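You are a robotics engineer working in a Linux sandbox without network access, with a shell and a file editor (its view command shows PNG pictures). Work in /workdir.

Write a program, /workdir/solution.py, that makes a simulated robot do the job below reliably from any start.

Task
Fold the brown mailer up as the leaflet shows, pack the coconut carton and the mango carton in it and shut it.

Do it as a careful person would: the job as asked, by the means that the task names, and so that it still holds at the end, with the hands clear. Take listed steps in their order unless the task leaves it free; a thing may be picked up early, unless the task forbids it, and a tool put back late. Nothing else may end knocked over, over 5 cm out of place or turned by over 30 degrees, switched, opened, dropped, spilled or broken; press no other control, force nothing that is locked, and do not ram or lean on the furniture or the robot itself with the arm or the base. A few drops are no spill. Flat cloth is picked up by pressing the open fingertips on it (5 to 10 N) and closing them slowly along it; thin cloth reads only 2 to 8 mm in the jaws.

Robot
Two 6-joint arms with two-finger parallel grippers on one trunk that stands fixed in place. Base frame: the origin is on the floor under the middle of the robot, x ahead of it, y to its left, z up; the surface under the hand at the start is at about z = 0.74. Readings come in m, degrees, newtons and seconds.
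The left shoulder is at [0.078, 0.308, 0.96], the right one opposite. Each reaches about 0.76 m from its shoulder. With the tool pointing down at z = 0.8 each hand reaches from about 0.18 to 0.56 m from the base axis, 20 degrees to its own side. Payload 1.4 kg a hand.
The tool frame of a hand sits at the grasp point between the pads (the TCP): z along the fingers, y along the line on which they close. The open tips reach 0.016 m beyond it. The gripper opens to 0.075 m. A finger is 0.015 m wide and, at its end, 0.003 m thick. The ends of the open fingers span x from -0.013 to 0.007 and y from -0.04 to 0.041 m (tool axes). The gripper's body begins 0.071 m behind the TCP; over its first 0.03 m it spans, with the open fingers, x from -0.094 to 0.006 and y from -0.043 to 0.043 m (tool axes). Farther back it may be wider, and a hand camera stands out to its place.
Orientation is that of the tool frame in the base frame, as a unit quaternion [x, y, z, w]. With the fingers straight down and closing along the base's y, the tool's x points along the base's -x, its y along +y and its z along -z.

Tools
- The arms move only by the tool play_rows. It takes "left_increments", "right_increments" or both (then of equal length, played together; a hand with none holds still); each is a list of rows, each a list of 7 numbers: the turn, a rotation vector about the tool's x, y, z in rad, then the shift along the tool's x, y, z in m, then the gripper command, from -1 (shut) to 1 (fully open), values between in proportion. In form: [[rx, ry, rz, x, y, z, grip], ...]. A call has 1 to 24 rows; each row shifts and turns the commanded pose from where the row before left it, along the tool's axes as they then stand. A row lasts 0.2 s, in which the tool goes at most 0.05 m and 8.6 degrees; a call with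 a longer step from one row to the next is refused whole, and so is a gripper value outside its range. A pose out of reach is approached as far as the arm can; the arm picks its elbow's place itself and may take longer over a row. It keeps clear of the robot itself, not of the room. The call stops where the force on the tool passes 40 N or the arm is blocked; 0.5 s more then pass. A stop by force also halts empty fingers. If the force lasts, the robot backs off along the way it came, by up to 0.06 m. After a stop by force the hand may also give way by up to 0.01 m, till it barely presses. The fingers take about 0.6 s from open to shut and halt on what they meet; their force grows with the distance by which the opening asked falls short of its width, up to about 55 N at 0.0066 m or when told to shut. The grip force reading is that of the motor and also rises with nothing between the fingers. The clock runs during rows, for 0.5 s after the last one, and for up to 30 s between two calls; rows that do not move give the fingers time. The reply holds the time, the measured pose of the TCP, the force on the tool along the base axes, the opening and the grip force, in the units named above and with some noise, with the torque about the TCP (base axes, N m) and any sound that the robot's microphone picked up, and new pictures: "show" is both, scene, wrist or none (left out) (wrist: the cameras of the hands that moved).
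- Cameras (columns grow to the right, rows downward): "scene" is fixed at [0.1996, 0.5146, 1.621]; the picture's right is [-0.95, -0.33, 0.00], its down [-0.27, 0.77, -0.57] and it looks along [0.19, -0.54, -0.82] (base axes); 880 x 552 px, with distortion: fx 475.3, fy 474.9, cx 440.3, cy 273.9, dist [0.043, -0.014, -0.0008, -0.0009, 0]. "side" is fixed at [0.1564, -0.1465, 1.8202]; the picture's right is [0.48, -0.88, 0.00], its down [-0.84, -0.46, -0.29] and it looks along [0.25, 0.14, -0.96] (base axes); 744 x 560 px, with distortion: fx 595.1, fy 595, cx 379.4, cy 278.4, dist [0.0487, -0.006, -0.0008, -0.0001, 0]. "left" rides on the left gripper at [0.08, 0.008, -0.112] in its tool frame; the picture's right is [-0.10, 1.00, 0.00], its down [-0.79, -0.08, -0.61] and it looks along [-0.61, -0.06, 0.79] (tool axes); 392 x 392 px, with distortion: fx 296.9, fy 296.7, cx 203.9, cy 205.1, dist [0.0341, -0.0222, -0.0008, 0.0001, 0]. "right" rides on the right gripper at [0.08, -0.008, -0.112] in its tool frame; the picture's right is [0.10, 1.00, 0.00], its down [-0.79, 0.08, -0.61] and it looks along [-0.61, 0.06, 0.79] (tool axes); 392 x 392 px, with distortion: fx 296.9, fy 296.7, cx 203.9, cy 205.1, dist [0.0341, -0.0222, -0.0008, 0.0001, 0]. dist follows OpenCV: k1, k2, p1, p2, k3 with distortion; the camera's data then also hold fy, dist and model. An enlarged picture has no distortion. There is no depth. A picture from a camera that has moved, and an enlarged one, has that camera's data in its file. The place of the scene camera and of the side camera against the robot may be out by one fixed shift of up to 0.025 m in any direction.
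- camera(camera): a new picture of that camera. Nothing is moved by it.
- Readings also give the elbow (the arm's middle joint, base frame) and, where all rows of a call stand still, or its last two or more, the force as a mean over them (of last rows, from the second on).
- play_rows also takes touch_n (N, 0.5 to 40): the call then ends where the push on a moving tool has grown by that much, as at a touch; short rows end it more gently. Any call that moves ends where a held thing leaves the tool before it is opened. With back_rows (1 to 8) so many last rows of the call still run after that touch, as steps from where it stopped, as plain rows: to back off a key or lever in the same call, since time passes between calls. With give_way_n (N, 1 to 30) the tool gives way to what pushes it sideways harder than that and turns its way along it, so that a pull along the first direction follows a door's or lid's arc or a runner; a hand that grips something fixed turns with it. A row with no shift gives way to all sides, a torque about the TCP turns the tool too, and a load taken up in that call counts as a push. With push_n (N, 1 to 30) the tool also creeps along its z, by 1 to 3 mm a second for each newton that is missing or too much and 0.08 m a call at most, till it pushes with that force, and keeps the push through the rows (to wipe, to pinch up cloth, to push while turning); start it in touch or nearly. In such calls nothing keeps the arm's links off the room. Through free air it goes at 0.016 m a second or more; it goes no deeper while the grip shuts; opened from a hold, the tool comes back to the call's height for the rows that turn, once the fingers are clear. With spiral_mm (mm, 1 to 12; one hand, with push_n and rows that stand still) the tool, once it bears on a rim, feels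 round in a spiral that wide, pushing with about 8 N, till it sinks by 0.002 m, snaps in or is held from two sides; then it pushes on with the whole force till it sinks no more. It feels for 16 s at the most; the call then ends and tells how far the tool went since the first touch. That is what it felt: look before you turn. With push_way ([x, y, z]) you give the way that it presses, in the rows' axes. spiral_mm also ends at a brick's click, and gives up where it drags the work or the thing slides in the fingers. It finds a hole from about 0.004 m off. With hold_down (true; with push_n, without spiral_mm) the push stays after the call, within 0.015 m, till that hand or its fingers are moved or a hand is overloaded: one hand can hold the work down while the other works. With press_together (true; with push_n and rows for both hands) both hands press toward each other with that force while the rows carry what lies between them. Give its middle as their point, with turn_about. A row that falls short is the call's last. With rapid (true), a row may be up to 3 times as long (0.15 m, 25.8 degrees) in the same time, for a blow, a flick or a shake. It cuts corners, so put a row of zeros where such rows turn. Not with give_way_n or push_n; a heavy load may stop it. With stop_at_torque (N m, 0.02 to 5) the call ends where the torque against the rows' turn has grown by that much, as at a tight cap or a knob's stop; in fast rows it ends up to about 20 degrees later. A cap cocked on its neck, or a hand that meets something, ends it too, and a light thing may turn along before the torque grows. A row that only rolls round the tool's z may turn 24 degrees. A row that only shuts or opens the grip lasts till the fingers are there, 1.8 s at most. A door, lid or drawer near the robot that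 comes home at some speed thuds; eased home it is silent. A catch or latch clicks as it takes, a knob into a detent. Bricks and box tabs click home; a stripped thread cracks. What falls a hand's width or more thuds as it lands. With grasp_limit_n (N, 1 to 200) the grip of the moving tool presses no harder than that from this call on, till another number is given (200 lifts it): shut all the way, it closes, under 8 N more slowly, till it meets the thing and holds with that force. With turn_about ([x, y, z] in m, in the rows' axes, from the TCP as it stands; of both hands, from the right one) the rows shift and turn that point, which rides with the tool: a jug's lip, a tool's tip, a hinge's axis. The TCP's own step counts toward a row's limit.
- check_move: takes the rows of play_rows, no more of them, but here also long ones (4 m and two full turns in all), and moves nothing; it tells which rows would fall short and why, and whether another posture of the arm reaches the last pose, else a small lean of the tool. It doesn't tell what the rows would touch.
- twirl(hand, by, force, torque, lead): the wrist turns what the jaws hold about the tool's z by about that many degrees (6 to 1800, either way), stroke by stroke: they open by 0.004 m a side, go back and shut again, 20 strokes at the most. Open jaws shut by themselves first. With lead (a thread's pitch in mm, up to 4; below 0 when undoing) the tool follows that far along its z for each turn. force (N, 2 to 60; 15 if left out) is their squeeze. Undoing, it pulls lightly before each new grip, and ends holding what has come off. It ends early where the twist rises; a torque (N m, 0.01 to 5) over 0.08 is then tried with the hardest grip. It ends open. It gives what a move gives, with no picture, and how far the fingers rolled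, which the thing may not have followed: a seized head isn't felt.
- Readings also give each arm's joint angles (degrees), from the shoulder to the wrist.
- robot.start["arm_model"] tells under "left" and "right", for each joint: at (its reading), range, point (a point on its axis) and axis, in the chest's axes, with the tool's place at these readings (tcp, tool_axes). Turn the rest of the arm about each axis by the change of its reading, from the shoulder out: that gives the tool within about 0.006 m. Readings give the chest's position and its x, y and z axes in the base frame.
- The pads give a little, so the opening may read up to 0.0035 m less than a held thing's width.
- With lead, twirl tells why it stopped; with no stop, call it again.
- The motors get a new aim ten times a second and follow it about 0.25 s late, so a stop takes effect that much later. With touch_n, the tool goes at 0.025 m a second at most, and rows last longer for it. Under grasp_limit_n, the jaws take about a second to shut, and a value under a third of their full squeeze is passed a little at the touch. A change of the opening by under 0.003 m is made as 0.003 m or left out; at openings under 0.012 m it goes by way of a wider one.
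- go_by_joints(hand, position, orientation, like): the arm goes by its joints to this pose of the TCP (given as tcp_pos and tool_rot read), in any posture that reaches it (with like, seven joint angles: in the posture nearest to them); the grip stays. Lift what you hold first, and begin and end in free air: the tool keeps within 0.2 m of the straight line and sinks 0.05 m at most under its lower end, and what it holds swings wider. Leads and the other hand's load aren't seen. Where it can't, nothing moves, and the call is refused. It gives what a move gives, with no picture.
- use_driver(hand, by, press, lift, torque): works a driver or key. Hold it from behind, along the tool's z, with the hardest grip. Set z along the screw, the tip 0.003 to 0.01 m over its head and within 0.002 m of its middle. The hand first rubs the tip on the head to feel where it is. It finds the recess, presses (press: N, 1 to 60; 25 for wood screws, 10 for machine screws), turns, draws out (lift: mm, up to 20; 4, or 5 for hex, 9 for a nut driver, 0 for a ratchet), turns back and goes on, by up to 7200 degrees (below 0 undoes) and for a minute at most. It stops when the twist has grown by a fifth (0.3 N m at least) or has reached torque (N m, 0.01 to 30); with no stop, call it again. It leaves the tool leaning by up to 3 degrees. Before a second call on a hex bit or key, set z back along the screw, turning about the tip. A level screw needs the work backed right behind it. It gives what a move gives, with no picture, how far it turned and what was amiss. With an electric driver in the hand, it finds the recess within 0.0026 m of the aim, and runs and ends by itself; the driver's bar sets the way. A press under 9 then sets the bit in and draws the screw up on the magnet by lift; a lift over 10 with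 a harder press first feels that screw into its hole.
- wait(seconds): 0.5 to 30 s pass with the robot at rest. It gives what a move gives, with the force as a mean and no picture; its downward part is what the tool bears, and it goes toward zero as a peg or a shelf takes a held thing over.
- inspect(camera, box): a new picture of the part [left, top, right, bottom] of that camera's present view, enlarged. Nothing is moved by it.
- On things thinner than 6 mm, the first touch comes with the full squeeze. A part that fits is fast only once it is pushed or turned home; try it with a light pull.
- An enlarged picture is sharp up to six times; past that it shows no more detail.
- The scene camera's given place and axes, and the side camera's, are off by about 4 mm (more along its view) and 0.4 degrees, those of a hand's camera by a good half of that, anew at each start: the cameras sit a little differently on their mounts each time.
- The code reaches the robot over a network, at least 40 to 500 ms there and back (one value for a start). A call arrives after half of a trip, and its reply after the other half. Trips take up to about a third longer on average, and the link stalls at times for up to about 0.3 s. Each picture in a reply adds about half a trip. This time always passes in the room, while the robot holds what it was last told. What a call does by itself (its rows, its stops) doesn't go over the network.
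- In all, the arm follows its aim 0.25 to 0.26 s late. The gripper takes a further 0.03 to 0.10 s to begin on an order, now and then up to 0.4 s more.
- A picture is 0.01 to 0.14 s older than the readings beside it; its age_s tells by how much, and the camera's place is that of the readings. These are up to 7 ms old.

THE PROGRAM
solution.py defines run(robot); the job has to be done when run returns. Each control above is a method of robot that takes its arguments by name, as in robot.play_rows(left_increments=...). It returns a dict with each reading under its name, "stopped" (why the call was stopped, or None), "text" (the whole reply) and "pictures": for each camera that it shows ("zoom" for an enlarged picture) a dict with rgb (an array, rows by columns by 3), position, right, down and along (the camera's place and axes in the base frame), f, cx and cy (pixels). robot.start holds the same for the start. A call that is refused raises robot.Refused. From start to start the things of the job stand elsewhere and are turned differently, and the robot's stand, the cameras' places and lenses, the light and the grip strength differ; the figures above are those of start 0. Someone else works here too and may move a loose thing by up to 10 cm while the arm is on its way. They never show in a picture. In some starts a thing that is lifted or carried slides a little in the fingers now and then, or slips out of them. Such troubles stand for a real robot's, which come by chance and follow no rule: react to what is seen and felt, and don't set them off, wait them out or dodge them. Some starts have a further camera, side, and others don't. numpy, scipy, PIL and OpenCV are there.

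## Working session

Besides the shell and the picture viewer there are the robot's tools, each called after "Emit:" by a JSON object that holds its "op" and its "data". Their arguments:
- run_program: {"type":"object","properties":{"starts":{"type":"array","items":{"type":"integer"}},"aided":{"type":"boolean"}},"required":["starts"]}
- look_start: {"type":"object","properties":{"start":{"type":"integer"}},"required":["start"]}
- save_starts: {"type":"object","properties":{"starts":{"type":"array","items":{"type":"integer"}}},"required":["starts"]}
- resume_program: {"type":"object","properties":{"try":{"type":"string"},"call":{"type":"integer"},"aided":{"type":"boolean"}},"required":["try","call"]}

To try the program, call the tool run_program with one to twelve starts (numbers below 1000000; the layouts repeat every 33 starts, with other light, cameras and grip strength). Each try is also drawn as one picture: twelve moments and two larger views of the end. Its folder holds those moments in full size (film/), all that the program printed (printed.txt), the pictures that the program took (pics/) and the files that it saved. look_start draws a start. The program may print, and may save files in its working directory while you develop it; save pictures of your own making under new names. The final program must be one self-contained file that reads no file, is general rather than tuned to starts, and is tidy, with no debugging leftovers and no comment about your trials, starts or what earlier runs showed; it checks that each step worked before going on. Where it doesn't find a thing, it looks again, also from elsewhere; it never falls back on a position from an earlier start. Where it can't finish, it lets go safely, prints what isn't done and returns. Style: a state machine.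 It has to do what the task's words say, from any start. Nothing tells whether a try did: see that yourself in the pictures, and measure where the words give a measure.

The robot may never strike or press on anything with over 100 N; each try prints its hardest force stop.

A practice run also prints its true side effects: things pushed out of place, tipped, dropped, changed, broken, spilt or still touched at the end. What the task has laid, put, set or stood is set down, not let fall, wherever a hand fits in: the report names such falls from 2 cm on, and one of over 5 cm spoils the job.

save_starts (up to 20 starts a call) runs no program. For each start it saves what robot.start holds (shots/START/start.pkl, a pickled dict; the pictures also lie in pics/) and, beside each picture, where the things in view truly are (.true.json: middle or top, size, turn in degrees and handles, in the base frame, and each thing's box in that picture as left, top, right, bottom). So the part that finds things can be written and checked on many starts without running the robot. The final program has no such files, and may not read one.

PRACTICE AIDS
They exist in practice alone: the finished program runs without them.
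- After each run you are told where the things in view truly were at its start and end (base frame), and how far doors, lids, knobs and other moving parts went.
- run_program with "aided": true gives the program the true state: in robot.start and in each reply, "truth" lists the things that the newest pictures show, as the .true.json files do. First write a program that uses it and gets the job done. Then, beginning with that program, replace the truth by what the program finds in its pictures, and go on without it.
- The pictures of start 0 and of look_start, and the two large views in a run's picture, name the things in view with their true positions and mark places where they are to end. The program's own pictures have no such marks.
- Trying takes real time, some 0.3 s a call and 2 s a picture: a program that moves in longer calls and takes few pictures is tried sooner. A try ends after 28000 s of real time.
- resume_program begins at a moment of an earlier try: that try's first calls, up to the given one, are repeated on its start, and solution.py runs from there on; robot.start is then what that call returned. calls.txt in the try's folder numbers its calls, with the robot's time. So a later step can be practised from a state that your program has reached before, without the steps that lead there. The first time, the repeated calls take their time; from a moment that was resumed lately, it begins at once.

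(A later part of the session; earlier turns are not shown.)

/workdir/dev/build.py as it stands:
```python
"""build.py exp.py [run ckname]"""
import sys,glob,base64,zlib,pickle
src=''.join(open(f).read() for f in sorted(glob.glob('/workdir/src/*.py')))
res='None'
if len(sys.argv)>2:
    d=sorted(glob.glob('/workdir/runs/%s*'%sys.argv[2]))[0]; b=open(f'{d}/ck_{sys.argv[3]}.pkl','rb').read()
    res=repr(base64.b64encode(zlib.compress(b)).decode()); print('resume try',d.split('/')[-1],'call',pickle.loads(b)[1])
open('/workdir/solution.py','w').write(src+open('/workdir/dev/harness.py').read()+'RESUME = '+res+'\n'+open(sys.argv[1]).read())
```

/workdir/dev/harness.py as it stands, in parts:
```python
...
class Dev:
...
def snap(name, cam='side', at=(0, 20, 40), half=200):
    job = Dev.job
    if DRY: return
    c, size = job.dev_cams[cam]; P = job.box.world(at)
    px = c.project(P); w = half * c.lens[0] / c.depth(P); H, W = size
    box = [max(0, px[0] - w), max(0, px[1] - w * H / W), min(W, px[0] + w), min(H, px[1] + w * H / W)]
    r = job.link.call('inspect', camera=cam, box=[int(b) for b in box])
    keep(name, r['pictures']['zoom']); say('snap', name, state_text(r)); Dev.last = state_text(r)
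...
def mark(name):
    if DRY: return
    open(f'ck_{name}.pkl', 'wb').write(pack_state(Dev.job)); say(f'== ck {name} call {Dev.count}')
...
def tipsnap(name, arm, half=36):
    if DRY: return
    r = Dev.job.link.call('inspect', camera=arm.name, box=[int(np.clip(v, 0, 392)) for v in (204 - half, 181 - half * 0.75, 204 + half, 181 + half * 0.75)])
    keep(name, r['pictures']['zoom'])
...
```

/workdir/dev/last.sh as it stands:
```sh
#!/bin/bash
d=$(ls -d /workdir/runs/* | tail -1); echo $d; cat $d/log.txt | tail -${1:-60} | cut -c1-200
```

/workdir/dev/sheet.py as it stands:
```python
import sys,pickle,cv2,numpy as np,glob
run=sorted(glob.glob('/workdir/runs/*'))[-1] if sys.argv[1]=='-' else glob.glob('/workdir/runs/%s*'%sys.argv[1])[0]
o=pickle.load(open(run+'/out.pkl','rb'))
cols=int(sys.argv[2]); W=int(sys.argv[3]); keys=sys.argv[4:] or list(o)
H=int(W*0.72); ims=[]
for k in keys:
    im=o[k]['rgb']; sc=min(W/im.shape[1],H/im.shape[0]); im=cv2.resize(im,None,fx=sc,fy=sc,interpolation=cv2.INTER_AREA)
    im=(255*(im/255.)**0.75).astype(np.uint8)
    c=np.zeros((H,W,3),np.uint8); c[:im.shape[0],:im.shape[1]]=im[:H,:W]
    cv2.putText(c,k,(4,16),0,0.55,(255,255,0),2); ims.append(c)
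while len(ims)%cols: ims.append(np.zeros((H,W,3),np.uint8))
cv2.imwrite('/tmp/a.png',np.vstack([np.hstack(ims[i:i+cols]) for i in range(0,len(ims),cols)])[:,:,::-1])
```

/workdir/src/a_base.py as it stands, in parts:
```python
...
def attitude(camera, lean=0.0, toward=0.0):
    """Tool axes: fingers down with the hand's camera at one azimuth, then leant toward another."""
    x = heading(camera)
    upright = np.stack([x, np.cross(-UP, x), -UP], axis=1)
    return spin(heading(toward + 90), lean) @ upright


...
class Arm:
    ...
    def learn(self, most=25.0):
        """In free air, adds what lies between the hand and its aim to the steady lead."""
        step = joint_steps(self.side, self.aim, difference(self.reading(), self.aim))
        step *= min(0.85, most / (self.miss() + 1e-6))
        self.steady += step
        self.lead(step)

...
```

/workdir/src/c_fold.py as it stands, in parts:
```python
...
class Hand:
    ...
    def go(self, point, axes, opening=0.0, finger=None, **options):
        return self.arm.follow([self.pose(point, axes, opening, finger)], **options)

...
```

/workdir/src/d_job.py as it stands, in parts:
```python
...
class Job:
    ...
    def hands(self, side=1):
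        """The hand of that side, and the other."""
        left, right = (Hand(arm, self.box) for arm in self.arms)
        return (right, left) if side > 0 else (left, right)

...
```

```bash
cd /workdir; python dev/build.py /tmp/e.py 019 canon
```

```text
resume try 019_start32 call 113
```

Emit:
{"op": "resume_program", "data": {"try": "019_start32", "call": 113, "aided": true}}

```text
start 32: the program ran to its end; ended at 650 s after 210 calls; force stops 0; side effects: mailer left back ear is still touched; picture: runs/044_start32/film.png
truly, at the start (base frame, m): brown mailer middle [0.347, -0.007, 0.741], turned -97.0 degrees; coconut carton middle [0.411, 0.362, 0.75], turned -127.0 degrees; brown mailer inside top [0.351, -0.007, 0.743], turned -97.0 degrees; mango carton middle [0.432, -0.413, 0.75], turned 156.0 degrees; brown mailer left inner wall middle [0.369, 0.186, 0.741], turned to 0.0 degrees (shut 90.0, open 0.0); brown mailer left wall top middle [0.365, 0.152, 0.741], turned to 0.0 degrees (shut 90.0, open 0.0); brown mailer right inner wall middle [0.325, -0.2, 0.741], turned to 0.0 degrees (shut 90.0, open 0.0); brown mailer right wall top middle [0.329, -0.166, 0.741], turned to 0.0 degrees (shut 90.0, open 0.0); brown mailer left outer wall middle [0.361, 0.117, 0.741], turned to -0.0 degrees (shut 90.0, open 0.0); brown mailer right outer wall middle [0.333, -0.131, 0.741], turned to -0.0 degrees (shut 90.0, open 0.0); brown mailer right back ear middle [0.42, -0.131, 0.741], turned to 0.0 degrees (shut 90.0, open 0.0); brown mailer left front ear middle [0.274, 0.117, 0.741], turned to -0.0 degrees (shut 90.0, open 0.0); brown mailer left back ear middle [0.446, 0.097, 0.741], turned to 0.0 degrees (shut 90.0, open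 0.0); brown mailer right front ear middle [0.248, -0.111, 0.741], turned to -0.0 degrees (shut 90.0, open 0.0); brown mailer right lid wing middle [0.509, -0.131, 0.741], turned to 0.0 degrees (shut 90.0, open 0.0); brown mailer back wall middle [0.435, -0.017, 0.741], turned to -0.0 degrees (shut 90.0, open 0.0)
truly, at the end (base frame, m): brown mailer middle [0.373, 0.0, 0.743], turned -94.0 degrees; coconut carton middle [0.411, 0.362, 0.75], turned -127.0 degrees; brown mailer inside top [0.377, -0.001, 0.744], turned -94.0 degrees; mango carton middle [0.432, -0.413, 0.75], turned 156.0 degrees; brown mailer left back ear middle [0.414, 0.094, 0.774], turned to 75.0 degrees (shut 90.0, open 0.0); brown mailer left outer wall middle [0.381, 0.124, 0.742], turned to 0.8 degrees (shut 90.0, open 0.0); brown mailer left front ear middle [0.342, 0.095, 0.776], turned to 83.4 degrees (shut 90.0, open 0.0); brown mailer right inner wall middle [0.367, -0.087, 0.813], turned to 71.9 degrees (shut 90.0, open 0.0); brown mailer left wall top middle [0.383, 0.159, 0.742], turned to -0.0 degrees (shut 90.0, open 0.0); brown mailer right wall top middle [0.364, -0.118, 0.805], turned to 31.4 degrees (shut 90.0, open 0.0); brown mailer right front ear middle [0.329, -0.088, 0.777], turned to 89.0 degrees (shut 90.0, open 0.0); brown mailer left lid wing middle [0.445, 0.101, 0.86], turned to 0.5 degrees (shut 90.0, open 0.0); brown mailer left inner wall middle [0.386, 0.193, 0.742], turned to 0.1 degrees (shut 90.0, open 0.0); brown mailer right outer wall middle [0.365, -0.106, 0.773], turned to 66.4 degrees (shut 90.0, open 0.0); brown mailer back wall middle [0.431, -0.004, 0.774], turned to 85.5 degrees (shut 90.0, open 0.0); brown mailer right lid wing middle [0.431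, -0.109, 0.862], turned to 0.0 degrees (shut 90.0, open 0.0)
truly, parts that move: brown mailer left inner wall turns from 90 (shut) to 0 (open) degrees: 0 at the start, 0 to 0.1 on the way, 0.1 at the end; brown mailer left wall top turns from 90 (shut) to 0 (open) degrees: 0 at the start, -0.1 to 0 on the way, -0 at the end; brown mailer right inner wall turns from 90 (shut) to 0 (open) degrees: 0 at the start, 0 to 123.6 on the way, 71.9 at the end; brown mailer right wall top turns from 90 (shut) to 0 (open) degrees: 0 at the start, 0 to 63.5 on the way, 31.4 at the end; brown mailer left outer wall turns from 90 (shut) to 0 (open) degrees: -0 at the start, -0 to 0.8 on the way, 0.8 at the end; brown mailer right outer wall turns from 90 (shut) to 0 (open) degrees: -0 at the start, -0 to 115.7 on the way, 66.4 at the end; brown mailer right back ear turns from 90 (shut) to 0 (open) degrees: 0 at the start, 0 to 145 on the way, 89.5 at the end; brown mailer left front ear turns from 90 (shut) to 0 (open) degrees: -0 at the start, -20.2 to 141.8 on the way, 83.4 at the end
```

```bash
cd /workdir; dev/last.sh 90 | sed 's/ \(beR=8.\|feL=-1.\|feL=-.\)//g' ; python dev/sheet.py - 3 420
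```

```text
/workdir/runs/044_start32
lever [378 -2 1 -93/0] feR=28 front=16
flat [378 -2 1 -93/0] feR=9 front=11
== ck flat call 145
#146 279s r tip 30 -95 89 |e 6 7 -1 |F -1 0 -1 |g 50 |O -2 -0 24  [378 -2 1 -93/0] feR=9 front=11
#147 280s r tip 23 -100 23 |e -1 3 3 |F -0 -0 1 |g 50 |O -2 0 24  
#150 286s r tip 20 -80 32 |e 0 -15 -8 |F -1 -5 -3 |g 50 |O -1 0 24  [378 -2 1 -93/0] feR=9 front=30
#151 288s r tip 20 -62 53 |e -1 -16 -7 |F -1 -6 -1 |g 40 |O -2 -1 24  [379 -3 1 -93/0] feR=9 front=60
#152 290s r tip 21 -35 59 |e -4 -14 -5 |F 2 -5 3 |g 31 |O -3 0 24  [379 -3 1 -93/0] feR=9 front=94
#153 293s r tip 21 -15 50 |e -7 -14 -1 |F -0 -5 4 |g 31 |O -1 1 24  [379 -3 1 -92/0] feR=2 front=119
#154 295s r tip 20 -2 36 |e -10 -9 3 |F 4 -6 12 |g 31 |O -1 -2 24  [379 -3 1 -92/0] feR=-12 front=142
#156 308s r tip 23 -57 54 |e -1 -2 -3 |F -1 2 -1 |g 34 |O -2 -0 24  [379 -3 1 -92/0] feR=-3 front=85
wall [379 -3 1 -92/0] feR=-3 front=85
== ck wall call 159
fe [380 -1 1 -92/0] feR=89 front=80
be [380 -1 1 -92/0] feR=89 front=80
== ck be call 203
#204 407s r tip 212 -13 98 |e -1 -8 -4 |F 0 2 -0 |g 32 |O -1 -1 26  [380 -1 1 -92/0] feR=89 front=80
#205 408s r tip 214 -9 40 |e -1 -4 -4 |F -0 -1 2 |g 32 |O 0 1 23  
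#206 410s r tip 214 -5 16 |e -1 -0 1 |F 0 -0 1 |g 32 |O -1 0 23  [380 -1 1 -92/0] feR=89 front=80
#208 412s r tip 216 -10 14 |e 1 -5 -1 |F 1 -2 0 |g 32 |O 0 0 23  [380 -1 1 -92/0] feR=89 front=80
#209 413s r tip 215 -5 16 |e -0 0 0 |F -0 -1 0 |g 32 |O -0 -1 23  [380 -1 1 -92/0] feR=89 front=80
#210 416s r tip 214 -5 4 |e -1 -0 5 |F 1 1 9 |g 32 |O -0 -0 21  
#211 421s r tip 193 -3 44 |e 28 2 -6 |F 7 0 1 |g 32 |O 1 -0 24  [380 -1 1 -92/0] feR=89 front=80 inR=23 topR=16
#212 424s r tip 186 -3 52 |e 21 2 2 |F 4 2 2 |g 32 |O -1 0 24  [380 -1 1 -92/0] feR=89 front=80 inR=34 topR=16
#213 426s r tip 225 -4 25 |e 1 1 1 |F -1 -0 1 |g 32 |O -2 0 24  [380 -1 1 -92/0] feR=89 front=80 inR=13 topR=3
#214 429s r tip 222 -3 26 |e -4 2 -0 |F -1 -1 1 |g 32 |O -0 1 23  
#218 434s r tip 226 -4 16 |e -0 1 6 |F -0 -1 5 |g 32 |O -1 0 24  
#219 438s r tip 199 -4 30 |e 5 1 -1 |F 2 1 -1 |g 32 |O -1 -0 24  [380 -1 1 -92/0] feR=89 front=80 inR=16 outR=4 topR=6
#220 440s r tip 169 -7 73 |e 7 2 -4 |F 0 2 -1 |g 32 |O 0 -0 24  [380 -1 1 -92/0] feR=89 front=80 inR=26 outR=21 topR=13
#221 443s r tip 134 -11 97 |e 17 4 -2 |F -0 2 -0 |g 32 |O -1 -0 24  [380 -1 1 -92/0] feR=89 front=80 inR=25 outR=46 topR=12
#222 444s r tip 95 -8 108 |e 15 9 -1 |F 3 -2 1 |g 32 |O -1 0 24  [380 -1 1 -92/0] feR=89 front=80 inR=24 outR=68 topR=12
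#223 446s r tip 69 -5 105 |e 17 12 -1 |F 4 -3 0 |g 32 |O 0 -1 23  [380 -1 1 -92/0] feR=89 front=80 inR=22 outR=86 topR=10
#224 448s r tip 48 -4 93 |e 6 15 9 |F 4 -9 24 |g 34 |O -0 -2 23  [380 -1 1 -92/0] feR=155 front=69 inR=2 outR=107 topR=12
#226 456s r tip 82 -5 98 |e -60 8 4 |F -1 2 -1 |g 32 |O -1 -1 24 STOP stopped in row 4 (right hand): the held thing left the tool; the comma  [380 -1 1 -92/0] feR=92 front=68 inR=9 outR=
#227 457s r tip 80 -0 141 |e -2 5 1 |F -0 1 -2 |g 32 |O -1 -1 24  [380 -1 1 -92/0] feR=92 front=68 inR=9 outR=69 topR=4
== ck strip call 228
fe [380 0 1 -92/0] feL=84 feR=92 front=75 inR=9 outR=65 topR=4
be [382 -3 1 -94/0] beL=94 feL=84 feR=92 front=75 inR=9 outR=65 topR=4
== ck ears call 271
#273 551s l tip -86 94 82 |e 7 -3 -5 |F -1 -3 0 |g 46 |O 1 -0 23  [382 -3 1 -94/0] beL=94 feL=84 feR=92 front=75 inR=9 outR=65 topR=4
#274 553s l tip -88 99 34 |e 3 2 1 |F 1 -1 1 |g 46 |O 0 -1 24  [382 -3 1 -94/0] beL=94 feR=92 front=75 inR=9 outR=65 topR=4
#276 557s l tip -97 98 30 |e -0 1 -1 |F 1 1 -0 |g 2 |O 1 0 23  [382 -3 2 -94/0] beL=76 feR=92 front=75 inR=9 outR=65 topR=4
#277 559s l tip -97 86 39 |e -0 -1 -2 |F 1 4 -3 |g 2 |O 2 -0 22  [381 -2 2 -93/0] back=14 beL=76 feL=84 feR=92 front=75 inR=9 outR=65 topR=4
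#278 561s l tip -99 71 47 |e -2 -2 -1 |F 1 4 -2 |g 2 |O 1 0 22  [379 -1 2 -92/1] back=32 beL=75 feL=84 feR=92 front=75 inR=9 outR=65 topR=4
#279 563s l tip -101 53 47 |e -4 -4 -4 |F -1 1 -1 |g 2 |O 0 0 23  [379 0 2 -92/0] back=50 beL=74 feL=84 feR=92 front=75 inR=9 outR=65 topR=4
#281 572s l tip -97 82 47 |e 0 3 1 |F 0 -2 -4 |g 2 |O -0 -1 23  [383 -3 3 -95/1] back=25 beL=76 feL=84 feR=92 front=75 inR=9 outR=65 topR=4
#282 573s l tip -84 82 48 |e 7 3 2 |F -1 -2 1 |g 46 |O 2 -0 24  [382 -3 1 -94/0] back=22 beL=77 feL=84 feR=92 front=75 inR=9 outR=64 topR=4
#283 575s l tip -92 65 97 |e 1 5 1 |F -1 -3 0 |g 46 |O 1 0 24  
#284 577s l tip -92 81 43 |e -1 -0 -2 |F -1 -3 1 |g 46 |O 1 -0 24  
#288 583s l tip -98 80 48 |e -1 -2 3 |F 1 3 0 |g 2 |O 1 -0 25  [382 -3 1 -94/0] back=22 beL=76 feL=84 feR=92 front=75 inR=9 outR=64 topR=4
#289 585s l tip -97 67 51 |e -0 -3 2 |F -0 2 -1 |g 2 |O 2 -0 24  [382 -3 1 -94/0] back=37 beL=76 feL=84 feR=92 front=75 inR=9 outR=64 topR=4
#290 587s l tip -100 47 52 |e -3 -7 0 |F -1 3 -3 |g 2 |O 0 -1 23  [380 -1 2 -93/0] back=54 beL=75 feL=84 feR=92 front=75 inR=9 outR=64 topR=4
#291 589s l tip -101 30 45 |e -4 -8 -3 |F -2 2 0 |g 2 |O 1 -1 24  [379 -1 2 -92/0] back=73 beL=74 feL=84 feR=92 front=75 outR=64 topR=4
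#293 599s l tip -98 66 52 |e -1 -2 2 |F -1 -2 -3 |g 2 |O 1 -1 23  [383 -3 2 -95/0] back=40 beL=76 feL=83 feR=92 front=75 inR=9 outR=64 topR=4
#294 601s l tip -87 66 54 |e 4 -2 4 |F -1 0 1 |g 46 |O -0 0 23  [383 -3 1 -95/0] back=36 beL=76 feL=83 feR=92 front=75 inR=9 outR=64 topR=4
#295 602s l tip -91 38 97 |e 2 1 3 |F -2 -4 0 |g 46 |O 1 -1 22  
#296 604s l tip -92 70 51 |e -1 0 1 |F -1 -4 1 |g 46 |O -0 0 23  
#297 607s l tip -99 68 49 |e -2 -2 -1 |F -1 -5 0 |g 2 |O 0 0 23  [383 -3 2 -95/0] back=35 beL=76 feL=83 feR=92 front=75 inR=9 outR=64 topR=4
#298 609s l tip -99 52 49 |e -2 -6 -2 |F 2 3 -0 |g 2 |O 1 0 23  [381 -1 2 -93/0] back=49 beL=76 feL=83 feR=92 front=75 inR=9 outR=64 topR=4
#299 611s l tip -102 33 45 |e -5 -9 -4 |F -0 4 0 |g 2 |O 1 -1 22  [378 0 2 -92/0] back=67 beL=75 feL=83 feR=92 front=75 outR=64 topR=4
#300 612s l tip -103 17 37 |e -6 -10 -5 |F -2 1 0 |g 2 |O 0 -1 25  [377 1 2 -91/0] back=85 beL=74 feL=83 feR=92 front=75 outR=64 topR=4
#301 615s l tip -104 16 35 |e -1 1 6 |F -2 -4 8 |g 2 |O 1 -1 23  [377 1 1 -91/0] back=86 beL=73 feL=83 feR=92 front=75 outR=64 topR=4
#302 616s r tip 55 -36 140 |e -1 2 5 |F 0 0 -1 |g 0  [377 0 1 -91/0] back=86 beL=73 feL=83 feR=92 inR=9 topR=4
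back [377 0 1 -91/0] back=86 beL=73 feL=83 feR=92 inR=9 topR=4
== ck back call 304
#305 621s r tip 210 -16 135 |e -0 -2 5 |F -1 1 0 |g 75  [377 0 1 -91/0] back=86 beL=73 feL=83 front=75 inR=9 topR=4
#306 623s r tip 203 -14 92 |e 2 -0 0 |F 0 -1 2 |g 75  [377 0 1 -91/0] back=86 beL=73 feL=83 front=75 inR=9 outR=64 topR=4
#307 625s r tip 137 -13 106 |e -0 1 -1 |F 2 -1 0 |g 75  [377 0 1 -91/0] beL=73 feL=83 feR=92 inR=11 outR=85 topR=4
#308 627s r tip 101 -13 90 |e 8 1 -2 |F 4 -1 1 |g 75  [377 0 1 -91/0] beL=73 beR=96 feL=83 feR=93 inR=29 outR=91 topR=32
#309 629s r tip 92 -14 75 |e 5 2 -1 |F 3 -1 3 |g 75  [377 0 1 -91/0] beL=73 beR=96 feL=83 feR=97 inR=29 outR=91 topR=56
#310 631s r tip 86 -14 63 |e 1 3 1 |F 3 -1 4 |g 70  [377 0 1 -91/0] beL=73 beR=92 feL=83 feR=99 inR=39 outR=90 topR=64
#311 632s r tip 76 -12 49 |e -1 3 1 |F 2 -2 3 |g 54  [377 -1 1 -91/0] beL=72 beR=90 feL=83 feR=96 front=75 inR=63 outR=90 topR=57
#312 634s r tip 76 -10 37 |e 2 4 0 |F 5 -1 6 |g 40  [377 -1 1 -91/0] beL=72 beR=91 feL=83 feR=94 front=76 inR=86 outR=90 topR=52
#313 635s r tip 80 -9 31 |e 2 5 3 |F 1 -2 11 |g 34  [377 -1 1 -91/0] beL=72 beR=90 feL=83 feR=93 front=76 inR=100 outR=90 topR=46
#314 637s r tip 86 -7 29 |e 2 7 8 |F 2 -2 6 |g 24 STOP stopped in row 2 (right hand): the held thing left the tool; the comma  [377 0 1 -91/0] beL=73 beR=90 feL=83 feR=89 front=76 inR=113 outR=90 topR
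#315 639s r tip 92 -9 23 |e 2 5 6 |F 4 -8 28 |g 8  [377 0 2 -91/0] beL=73 beR=90 feL=83 feR=90 front=77 inR=124 outR=90 topR=56
== ck rolled call 315
#317 641s r tip 89 -8 23 |e -1 6 3 |F 1 0 1 |g 12  [378 0 1 -91/0] beL=73 beR=90 feL=83 feR=90 front=78 inR=124 outR=90 topR=51
#318 643s r tip 89 -8 23 |e -1 6 3 |F 1 0 2 |g 12  [378 0 1 -91/0] beL=73 beR=90 feL=83 feR=90 front=79 inR=123 outR=90 topR=52
#319 645s r tip 87 -8 22 |e -3 6 2 |F 1 1 1 |g 18  [377 -1 1 -91/0] beL=72 beR=90 feL=83 feR=90 front=80 inR=121 outR=90 topR=46
#320 647s r tip 87 -11 21 |e -3 3 1 |F -2 1 0 |g 30  [377 -2 2 -91/0] beL=72 beR=90 feL=83 feR=90 front=80 inR=116 outR=90 topR=45
#321 649s r tip 85 -47 110 |e -5 3 -0 |F -0 -1 0 |g 30  [373 0 3 -94/1] back=86 beL=75 feL=83 feR=89 inR=72 outR=66 topR=31
snap free [373 0 3 -94/1] back=86 beL=75 feL=83 feR=89 inR=72 outR=66 topR=31
```

View /tmp/a.png

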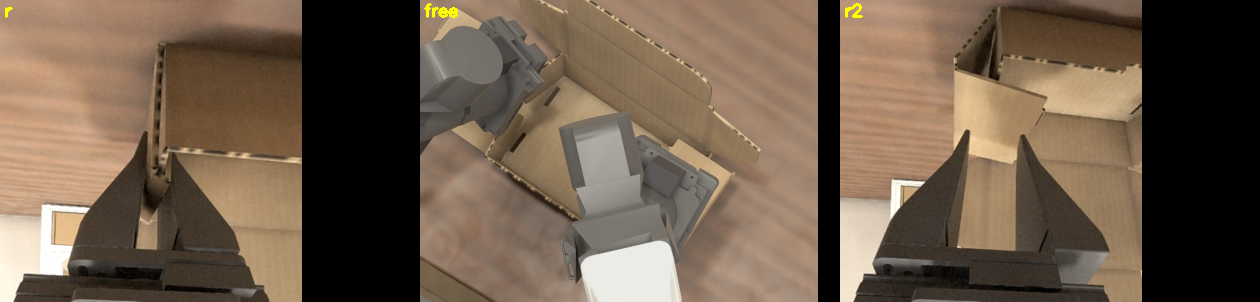

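```bash
cd /workdir; cat > /tmp/e2.py <<'E'
def experiment(job):
    Dev.quiet = False; Dev.all = True
    hand, holder = job.hands(1)
    hand.go([89, -14, 22], attitude(270, 28, 270), 12, rest=2)
    A = attitude(270, 49, 270)
    hand.go([89, 10, 26], attitude(270, 40, 270), 12, step=6)
    hand.go([89, 26, 26], A, 12, step=6, rest=2)
    hand.arm.learn(8)
    hand.go([89, 26, 26], A, 0, rest=6, grasp_limit_n=8)
    for z in (20, 16, 12, 8, 4):
        hand.go([89, 26, z], A, 0, step=3, rest=2)
    tipsnap('r', hand.arm, 100)
    for gap in (12, 18, 30):
        hand.go([89, 26, 6], A, gap, rest=3, grasp_limit_n=200)
    hand.go([89, -10, 90], A, 30)
    snap('free'); tipsnap('r2', hand.arm, 190); mark('free')
E
python dev/build.py /tmp/e2.py 044 rolled
```

```text
resume try 044_start32 call 315
```

Emit:
{"op": "resume_program", "data": {"try": "044_start32", "call": 315, "aided": true}}

```text
start 32: the program ran to its end; ended at 668 s after 16 calls; force stops 1, the hardest at 40 N; side effects: mailer left back ear is still touched; picture: runs/045_start32/film.png
truly, at the start (base frame, m): brown mailer middle [0.347, -0.007, 0.741], turned -97.0 degrees; coconut carton middle [0.411, 0.362, 0.75], turned -127.0 degrees; brown mailer inside top [0.351, -0.007, 0.743], turned -97.0 degrees; mango carton middle [0.432, -0.413, 0.75], turned 156.0 degrees; brown mailer left inner wall middle [0.369, 0.186, 0.741], turned to 0.0 degrees (shut 90.0, open 0.0); brown mailer left wall top middle [0.365, 0.152, 0.741], turned to 0.0 degrees (shut 90.0, open 0.0); brown mailer right inner wall middle [0.325, -0.2, 0.741], turned to 0.0 degrees (shut 90.0, open 0.0); brown mailer right wall top middle [0.329, -0.166, 0.741], turned to 0.0 degrees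 (shut 90.0, open 0.0); brown mailer left outer wall middle [0.361, 0.117, 0.741], turned to -0.0 degrees (shut 90.0, open 0.0); brown mailer right outer wall middle [0.333, -0.131, 0.741], turned to -0.0 degrees (shut 90.0, open 0.0); brown mailer right back ear middle [0.42, -0.131, 0.741], turned to 0.0 degrees (shut 90.0, open 0.0); brown mailer left front ear middle [0.274, 0.117, 0.741], turned to -0.0 degrees (shut 90.0, open 0.0); brown mailer left back ear middle [0.446, 0.097, 0.741], turned to 0.0 degrees (shut 90.0, open 0.0); brown mailer right front ear middle [0.248, -0.111, 0.741], turned to -0.0 degrees (shut 90.0, open 0.0); brown mailer right lid wing middle [0.509, -0.131, 0.741], turned to 0.0 degrees (shut 90.0, open 0.0); brown mailer back wall middle [0.435, -0.017, 0.741], turned to -0.0 degrees (shut 90.0, open 0.0)
truly, at the end (base frame, m): brown mailer middle [0.385, 0.001, 0.744], turned -90.0 degrees; coconut carton middle [0.411, 0.362, 0.75], turned -127.0 degrees; brown mailer inside top [0.389, 0.001, 0.745], turned -90.0 degrees; mango carton middle [0.432, -0.413, 0.75], turned 156.0 degrees; brown mailer left back ear middle [0.419, 0.098, 0.776], turned to 73.1 degrees (shut 90.0, open 0.0); brown mailer right inner wall middle [0.383, -0.085, 0.814], turned to 72.1 degrees (shut 90.0, open 0.0); brown mailer left outer wall middle [0.384, 0.126, 0.743], turned to 0.9 degrees (shut 90.0, open 0.0); brown mailer right wall top middle [0.383, -0.117, 0.806], turned to 32.6 degrees (shut 90.0, open 0.0); brown mailer left front ear middle [0.348, 0.094, 0.775], turned to 83.3 degrees (shut 90.0, open 0.0); brown mailer right front ear middle [0.349, -0.089, 0.777], turned to 89.0 degrees (shut 90.0, open 0.0); brown mailer left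 wall top middle [0.384, 0.161, 0.744], turned to -0.1 degrees (shut 90.0, open 0.0); brown mailer right outer wall middle [0.384, -0.105, 0.774], turned to 66.4 degrees (shut 90.0, open 0.0); brown mailer left lid wing middle [0.448, 0.107, 0.863], turned to 0.5 degrees (shut 90.0, open 0.0); brown mailer right back ear middle [0.418, -0.09, 0.778], turned to 85.7 degrees (shut 90.0, open 0.0); brown mailer left inner wall middle [0.384, 0.195, 0.744], turned to 0.0 degrees (shut 90.0, open 0.0); brown mailer right lid wing middle [0.449, -0.103, 0.864], turned to 0.0 degrees (shut 90.0, open 0.0)
truly, parts that move: brown mailer left inner wall turns from 90 (shut) to 0 (open) degrees: 0 at the start, 0 to 0.1 on the way, 0 at the end; brown mailer left wall top turns from 90 (shut) to 0 (open) degrees: 0 at the start, -0.1 to 0 on the way, -0.1 at the end; brown mailer right inner wall turns from 90 (shut) to 0 (open) degrees: 0 at the start, 0 to 123.6 on the way, 72.1 at the end; brown mailer right wall top turns from 90 (shut) to 0 (open) degrees: 0 at the start, 0 to 63.5 on the way, 32.6 at the end; brown mailer left outer wall turns from 90 (shut) to 0 (open) degrees: -0 at the start, -0 to 1 on the way, 0.9 at the end; brown mailer right outer wall turns from 90 (shut) to 0 (open) degrees: -0 at the start, -0 to 115.7 on the way, 66.4 at the end; brown mailer right back ear turns from 90 (shut) to 0 (open) degrees: 0 at the start, 0 to 145 on the way, 85.7 at the end; brown mailer left front ear turns from 90 (shut) to 0 (open) degrees: -0 at the start, -20.2 to 141.8 on the way, 83.3 at the end
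```

```bash
cd /workdir; cut -c1-230 $(ls -d runs/* | tail -1)/full.txt | sed 's/ \(beL=..\|feL=..\)//g' ; python dev/sheet.py - 3 420
```

```text
#316 640s r tip 87 -9 23 |e -2 5 1 |F 1 0 0 |g 14  [377 0 2 -91/0] beR=90 feR=90 front=78 inR=123 outR=90 topR=48
#317 642s r tip 91 1 21 |e 2 -9 -5 |F 2 -5 9 |g 13  [381 0 2 -89/0] beR=90 feR=90 front=79 inR=123 outR=90 topR=51
#318 644s r tip 92 18 20 |e 3 -8 -6 |F 2 -4 6 |g 13  [389 -1 2 -86/0] beR=90 feR=90 front=80 inR=122 outR=90 topR=52
#319 647s r tip 93 21 21 |e 3 -5 -4 |F 3 -3 1 |g 12  [392 -1 3 -85/1] beR=90 feR=90 front=80 inR=122 outR=90 topR=54
#320 648s r tip 92 24 18 |e 3 -2 -2 |F 5 -5 6 |g 12  [392 0 3 -85/1] beR=90 feR=90 front=81 inR=121 outR=90 topR=56
#321 650s r tip 92 26 16 |e 3 -0 0 |F 4 -4 6 |g 12  [393 0 3 -85/1] beR=90 feR=90 front=81 inR=120 outR=90 topR=58
#322 652s r tip 92 28 15 |e 3 2 3 |F 5 -5 13 |g 12  [393 0 3 -85/1] beR=90 feR=90 front=81 inR=120 outR=90 topR=59
#323 653s r tip 92 30 14 |e 3 4 6 |F 8 -16 31 |g 13  [393 1 3 -85/1] beR=90 feR=90 front=81 inR=120 outR=90 topR=59
#324 655s r tip 92 32 16 |e 3 6 12 |F 3 -6 16 |g 12 STOP stopped in row 4 (right hand): the force on the tool passed its limit   [393 2 3 -85/1] beR=90 feR=90 front=82 inR=120 outR=90 topR=60
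#326 657s r tip 91 32 14 |e 2 6 8 |F 5 -14 32 |g 12  [394 2 3 -85/1] beR=90 feR=90 front=82 inR=119 outR=90 topR=60
#327 659s r tip 87 38 17 |e -2 12 11 |F 6 -10 26 |g 18  [395 3 3 -84/1] beR=90 feR=90 front=84 inR=119 outR=90 topR=54
#328 665s r tip 81 40 18 |e -8 14 12 |F 2 -3 18 |g 30  [396 2 3 -84/1] beR=90 feR=90 front=84 inR=109 outR=90 topR=52
#329 667s r tip 85 -10 90 |e -4 0 -0 |F 1 1 -2 |g 30  [385 1 4 -90/2] beR=86 feR=89 inR=72 outR=67 topR=33
```

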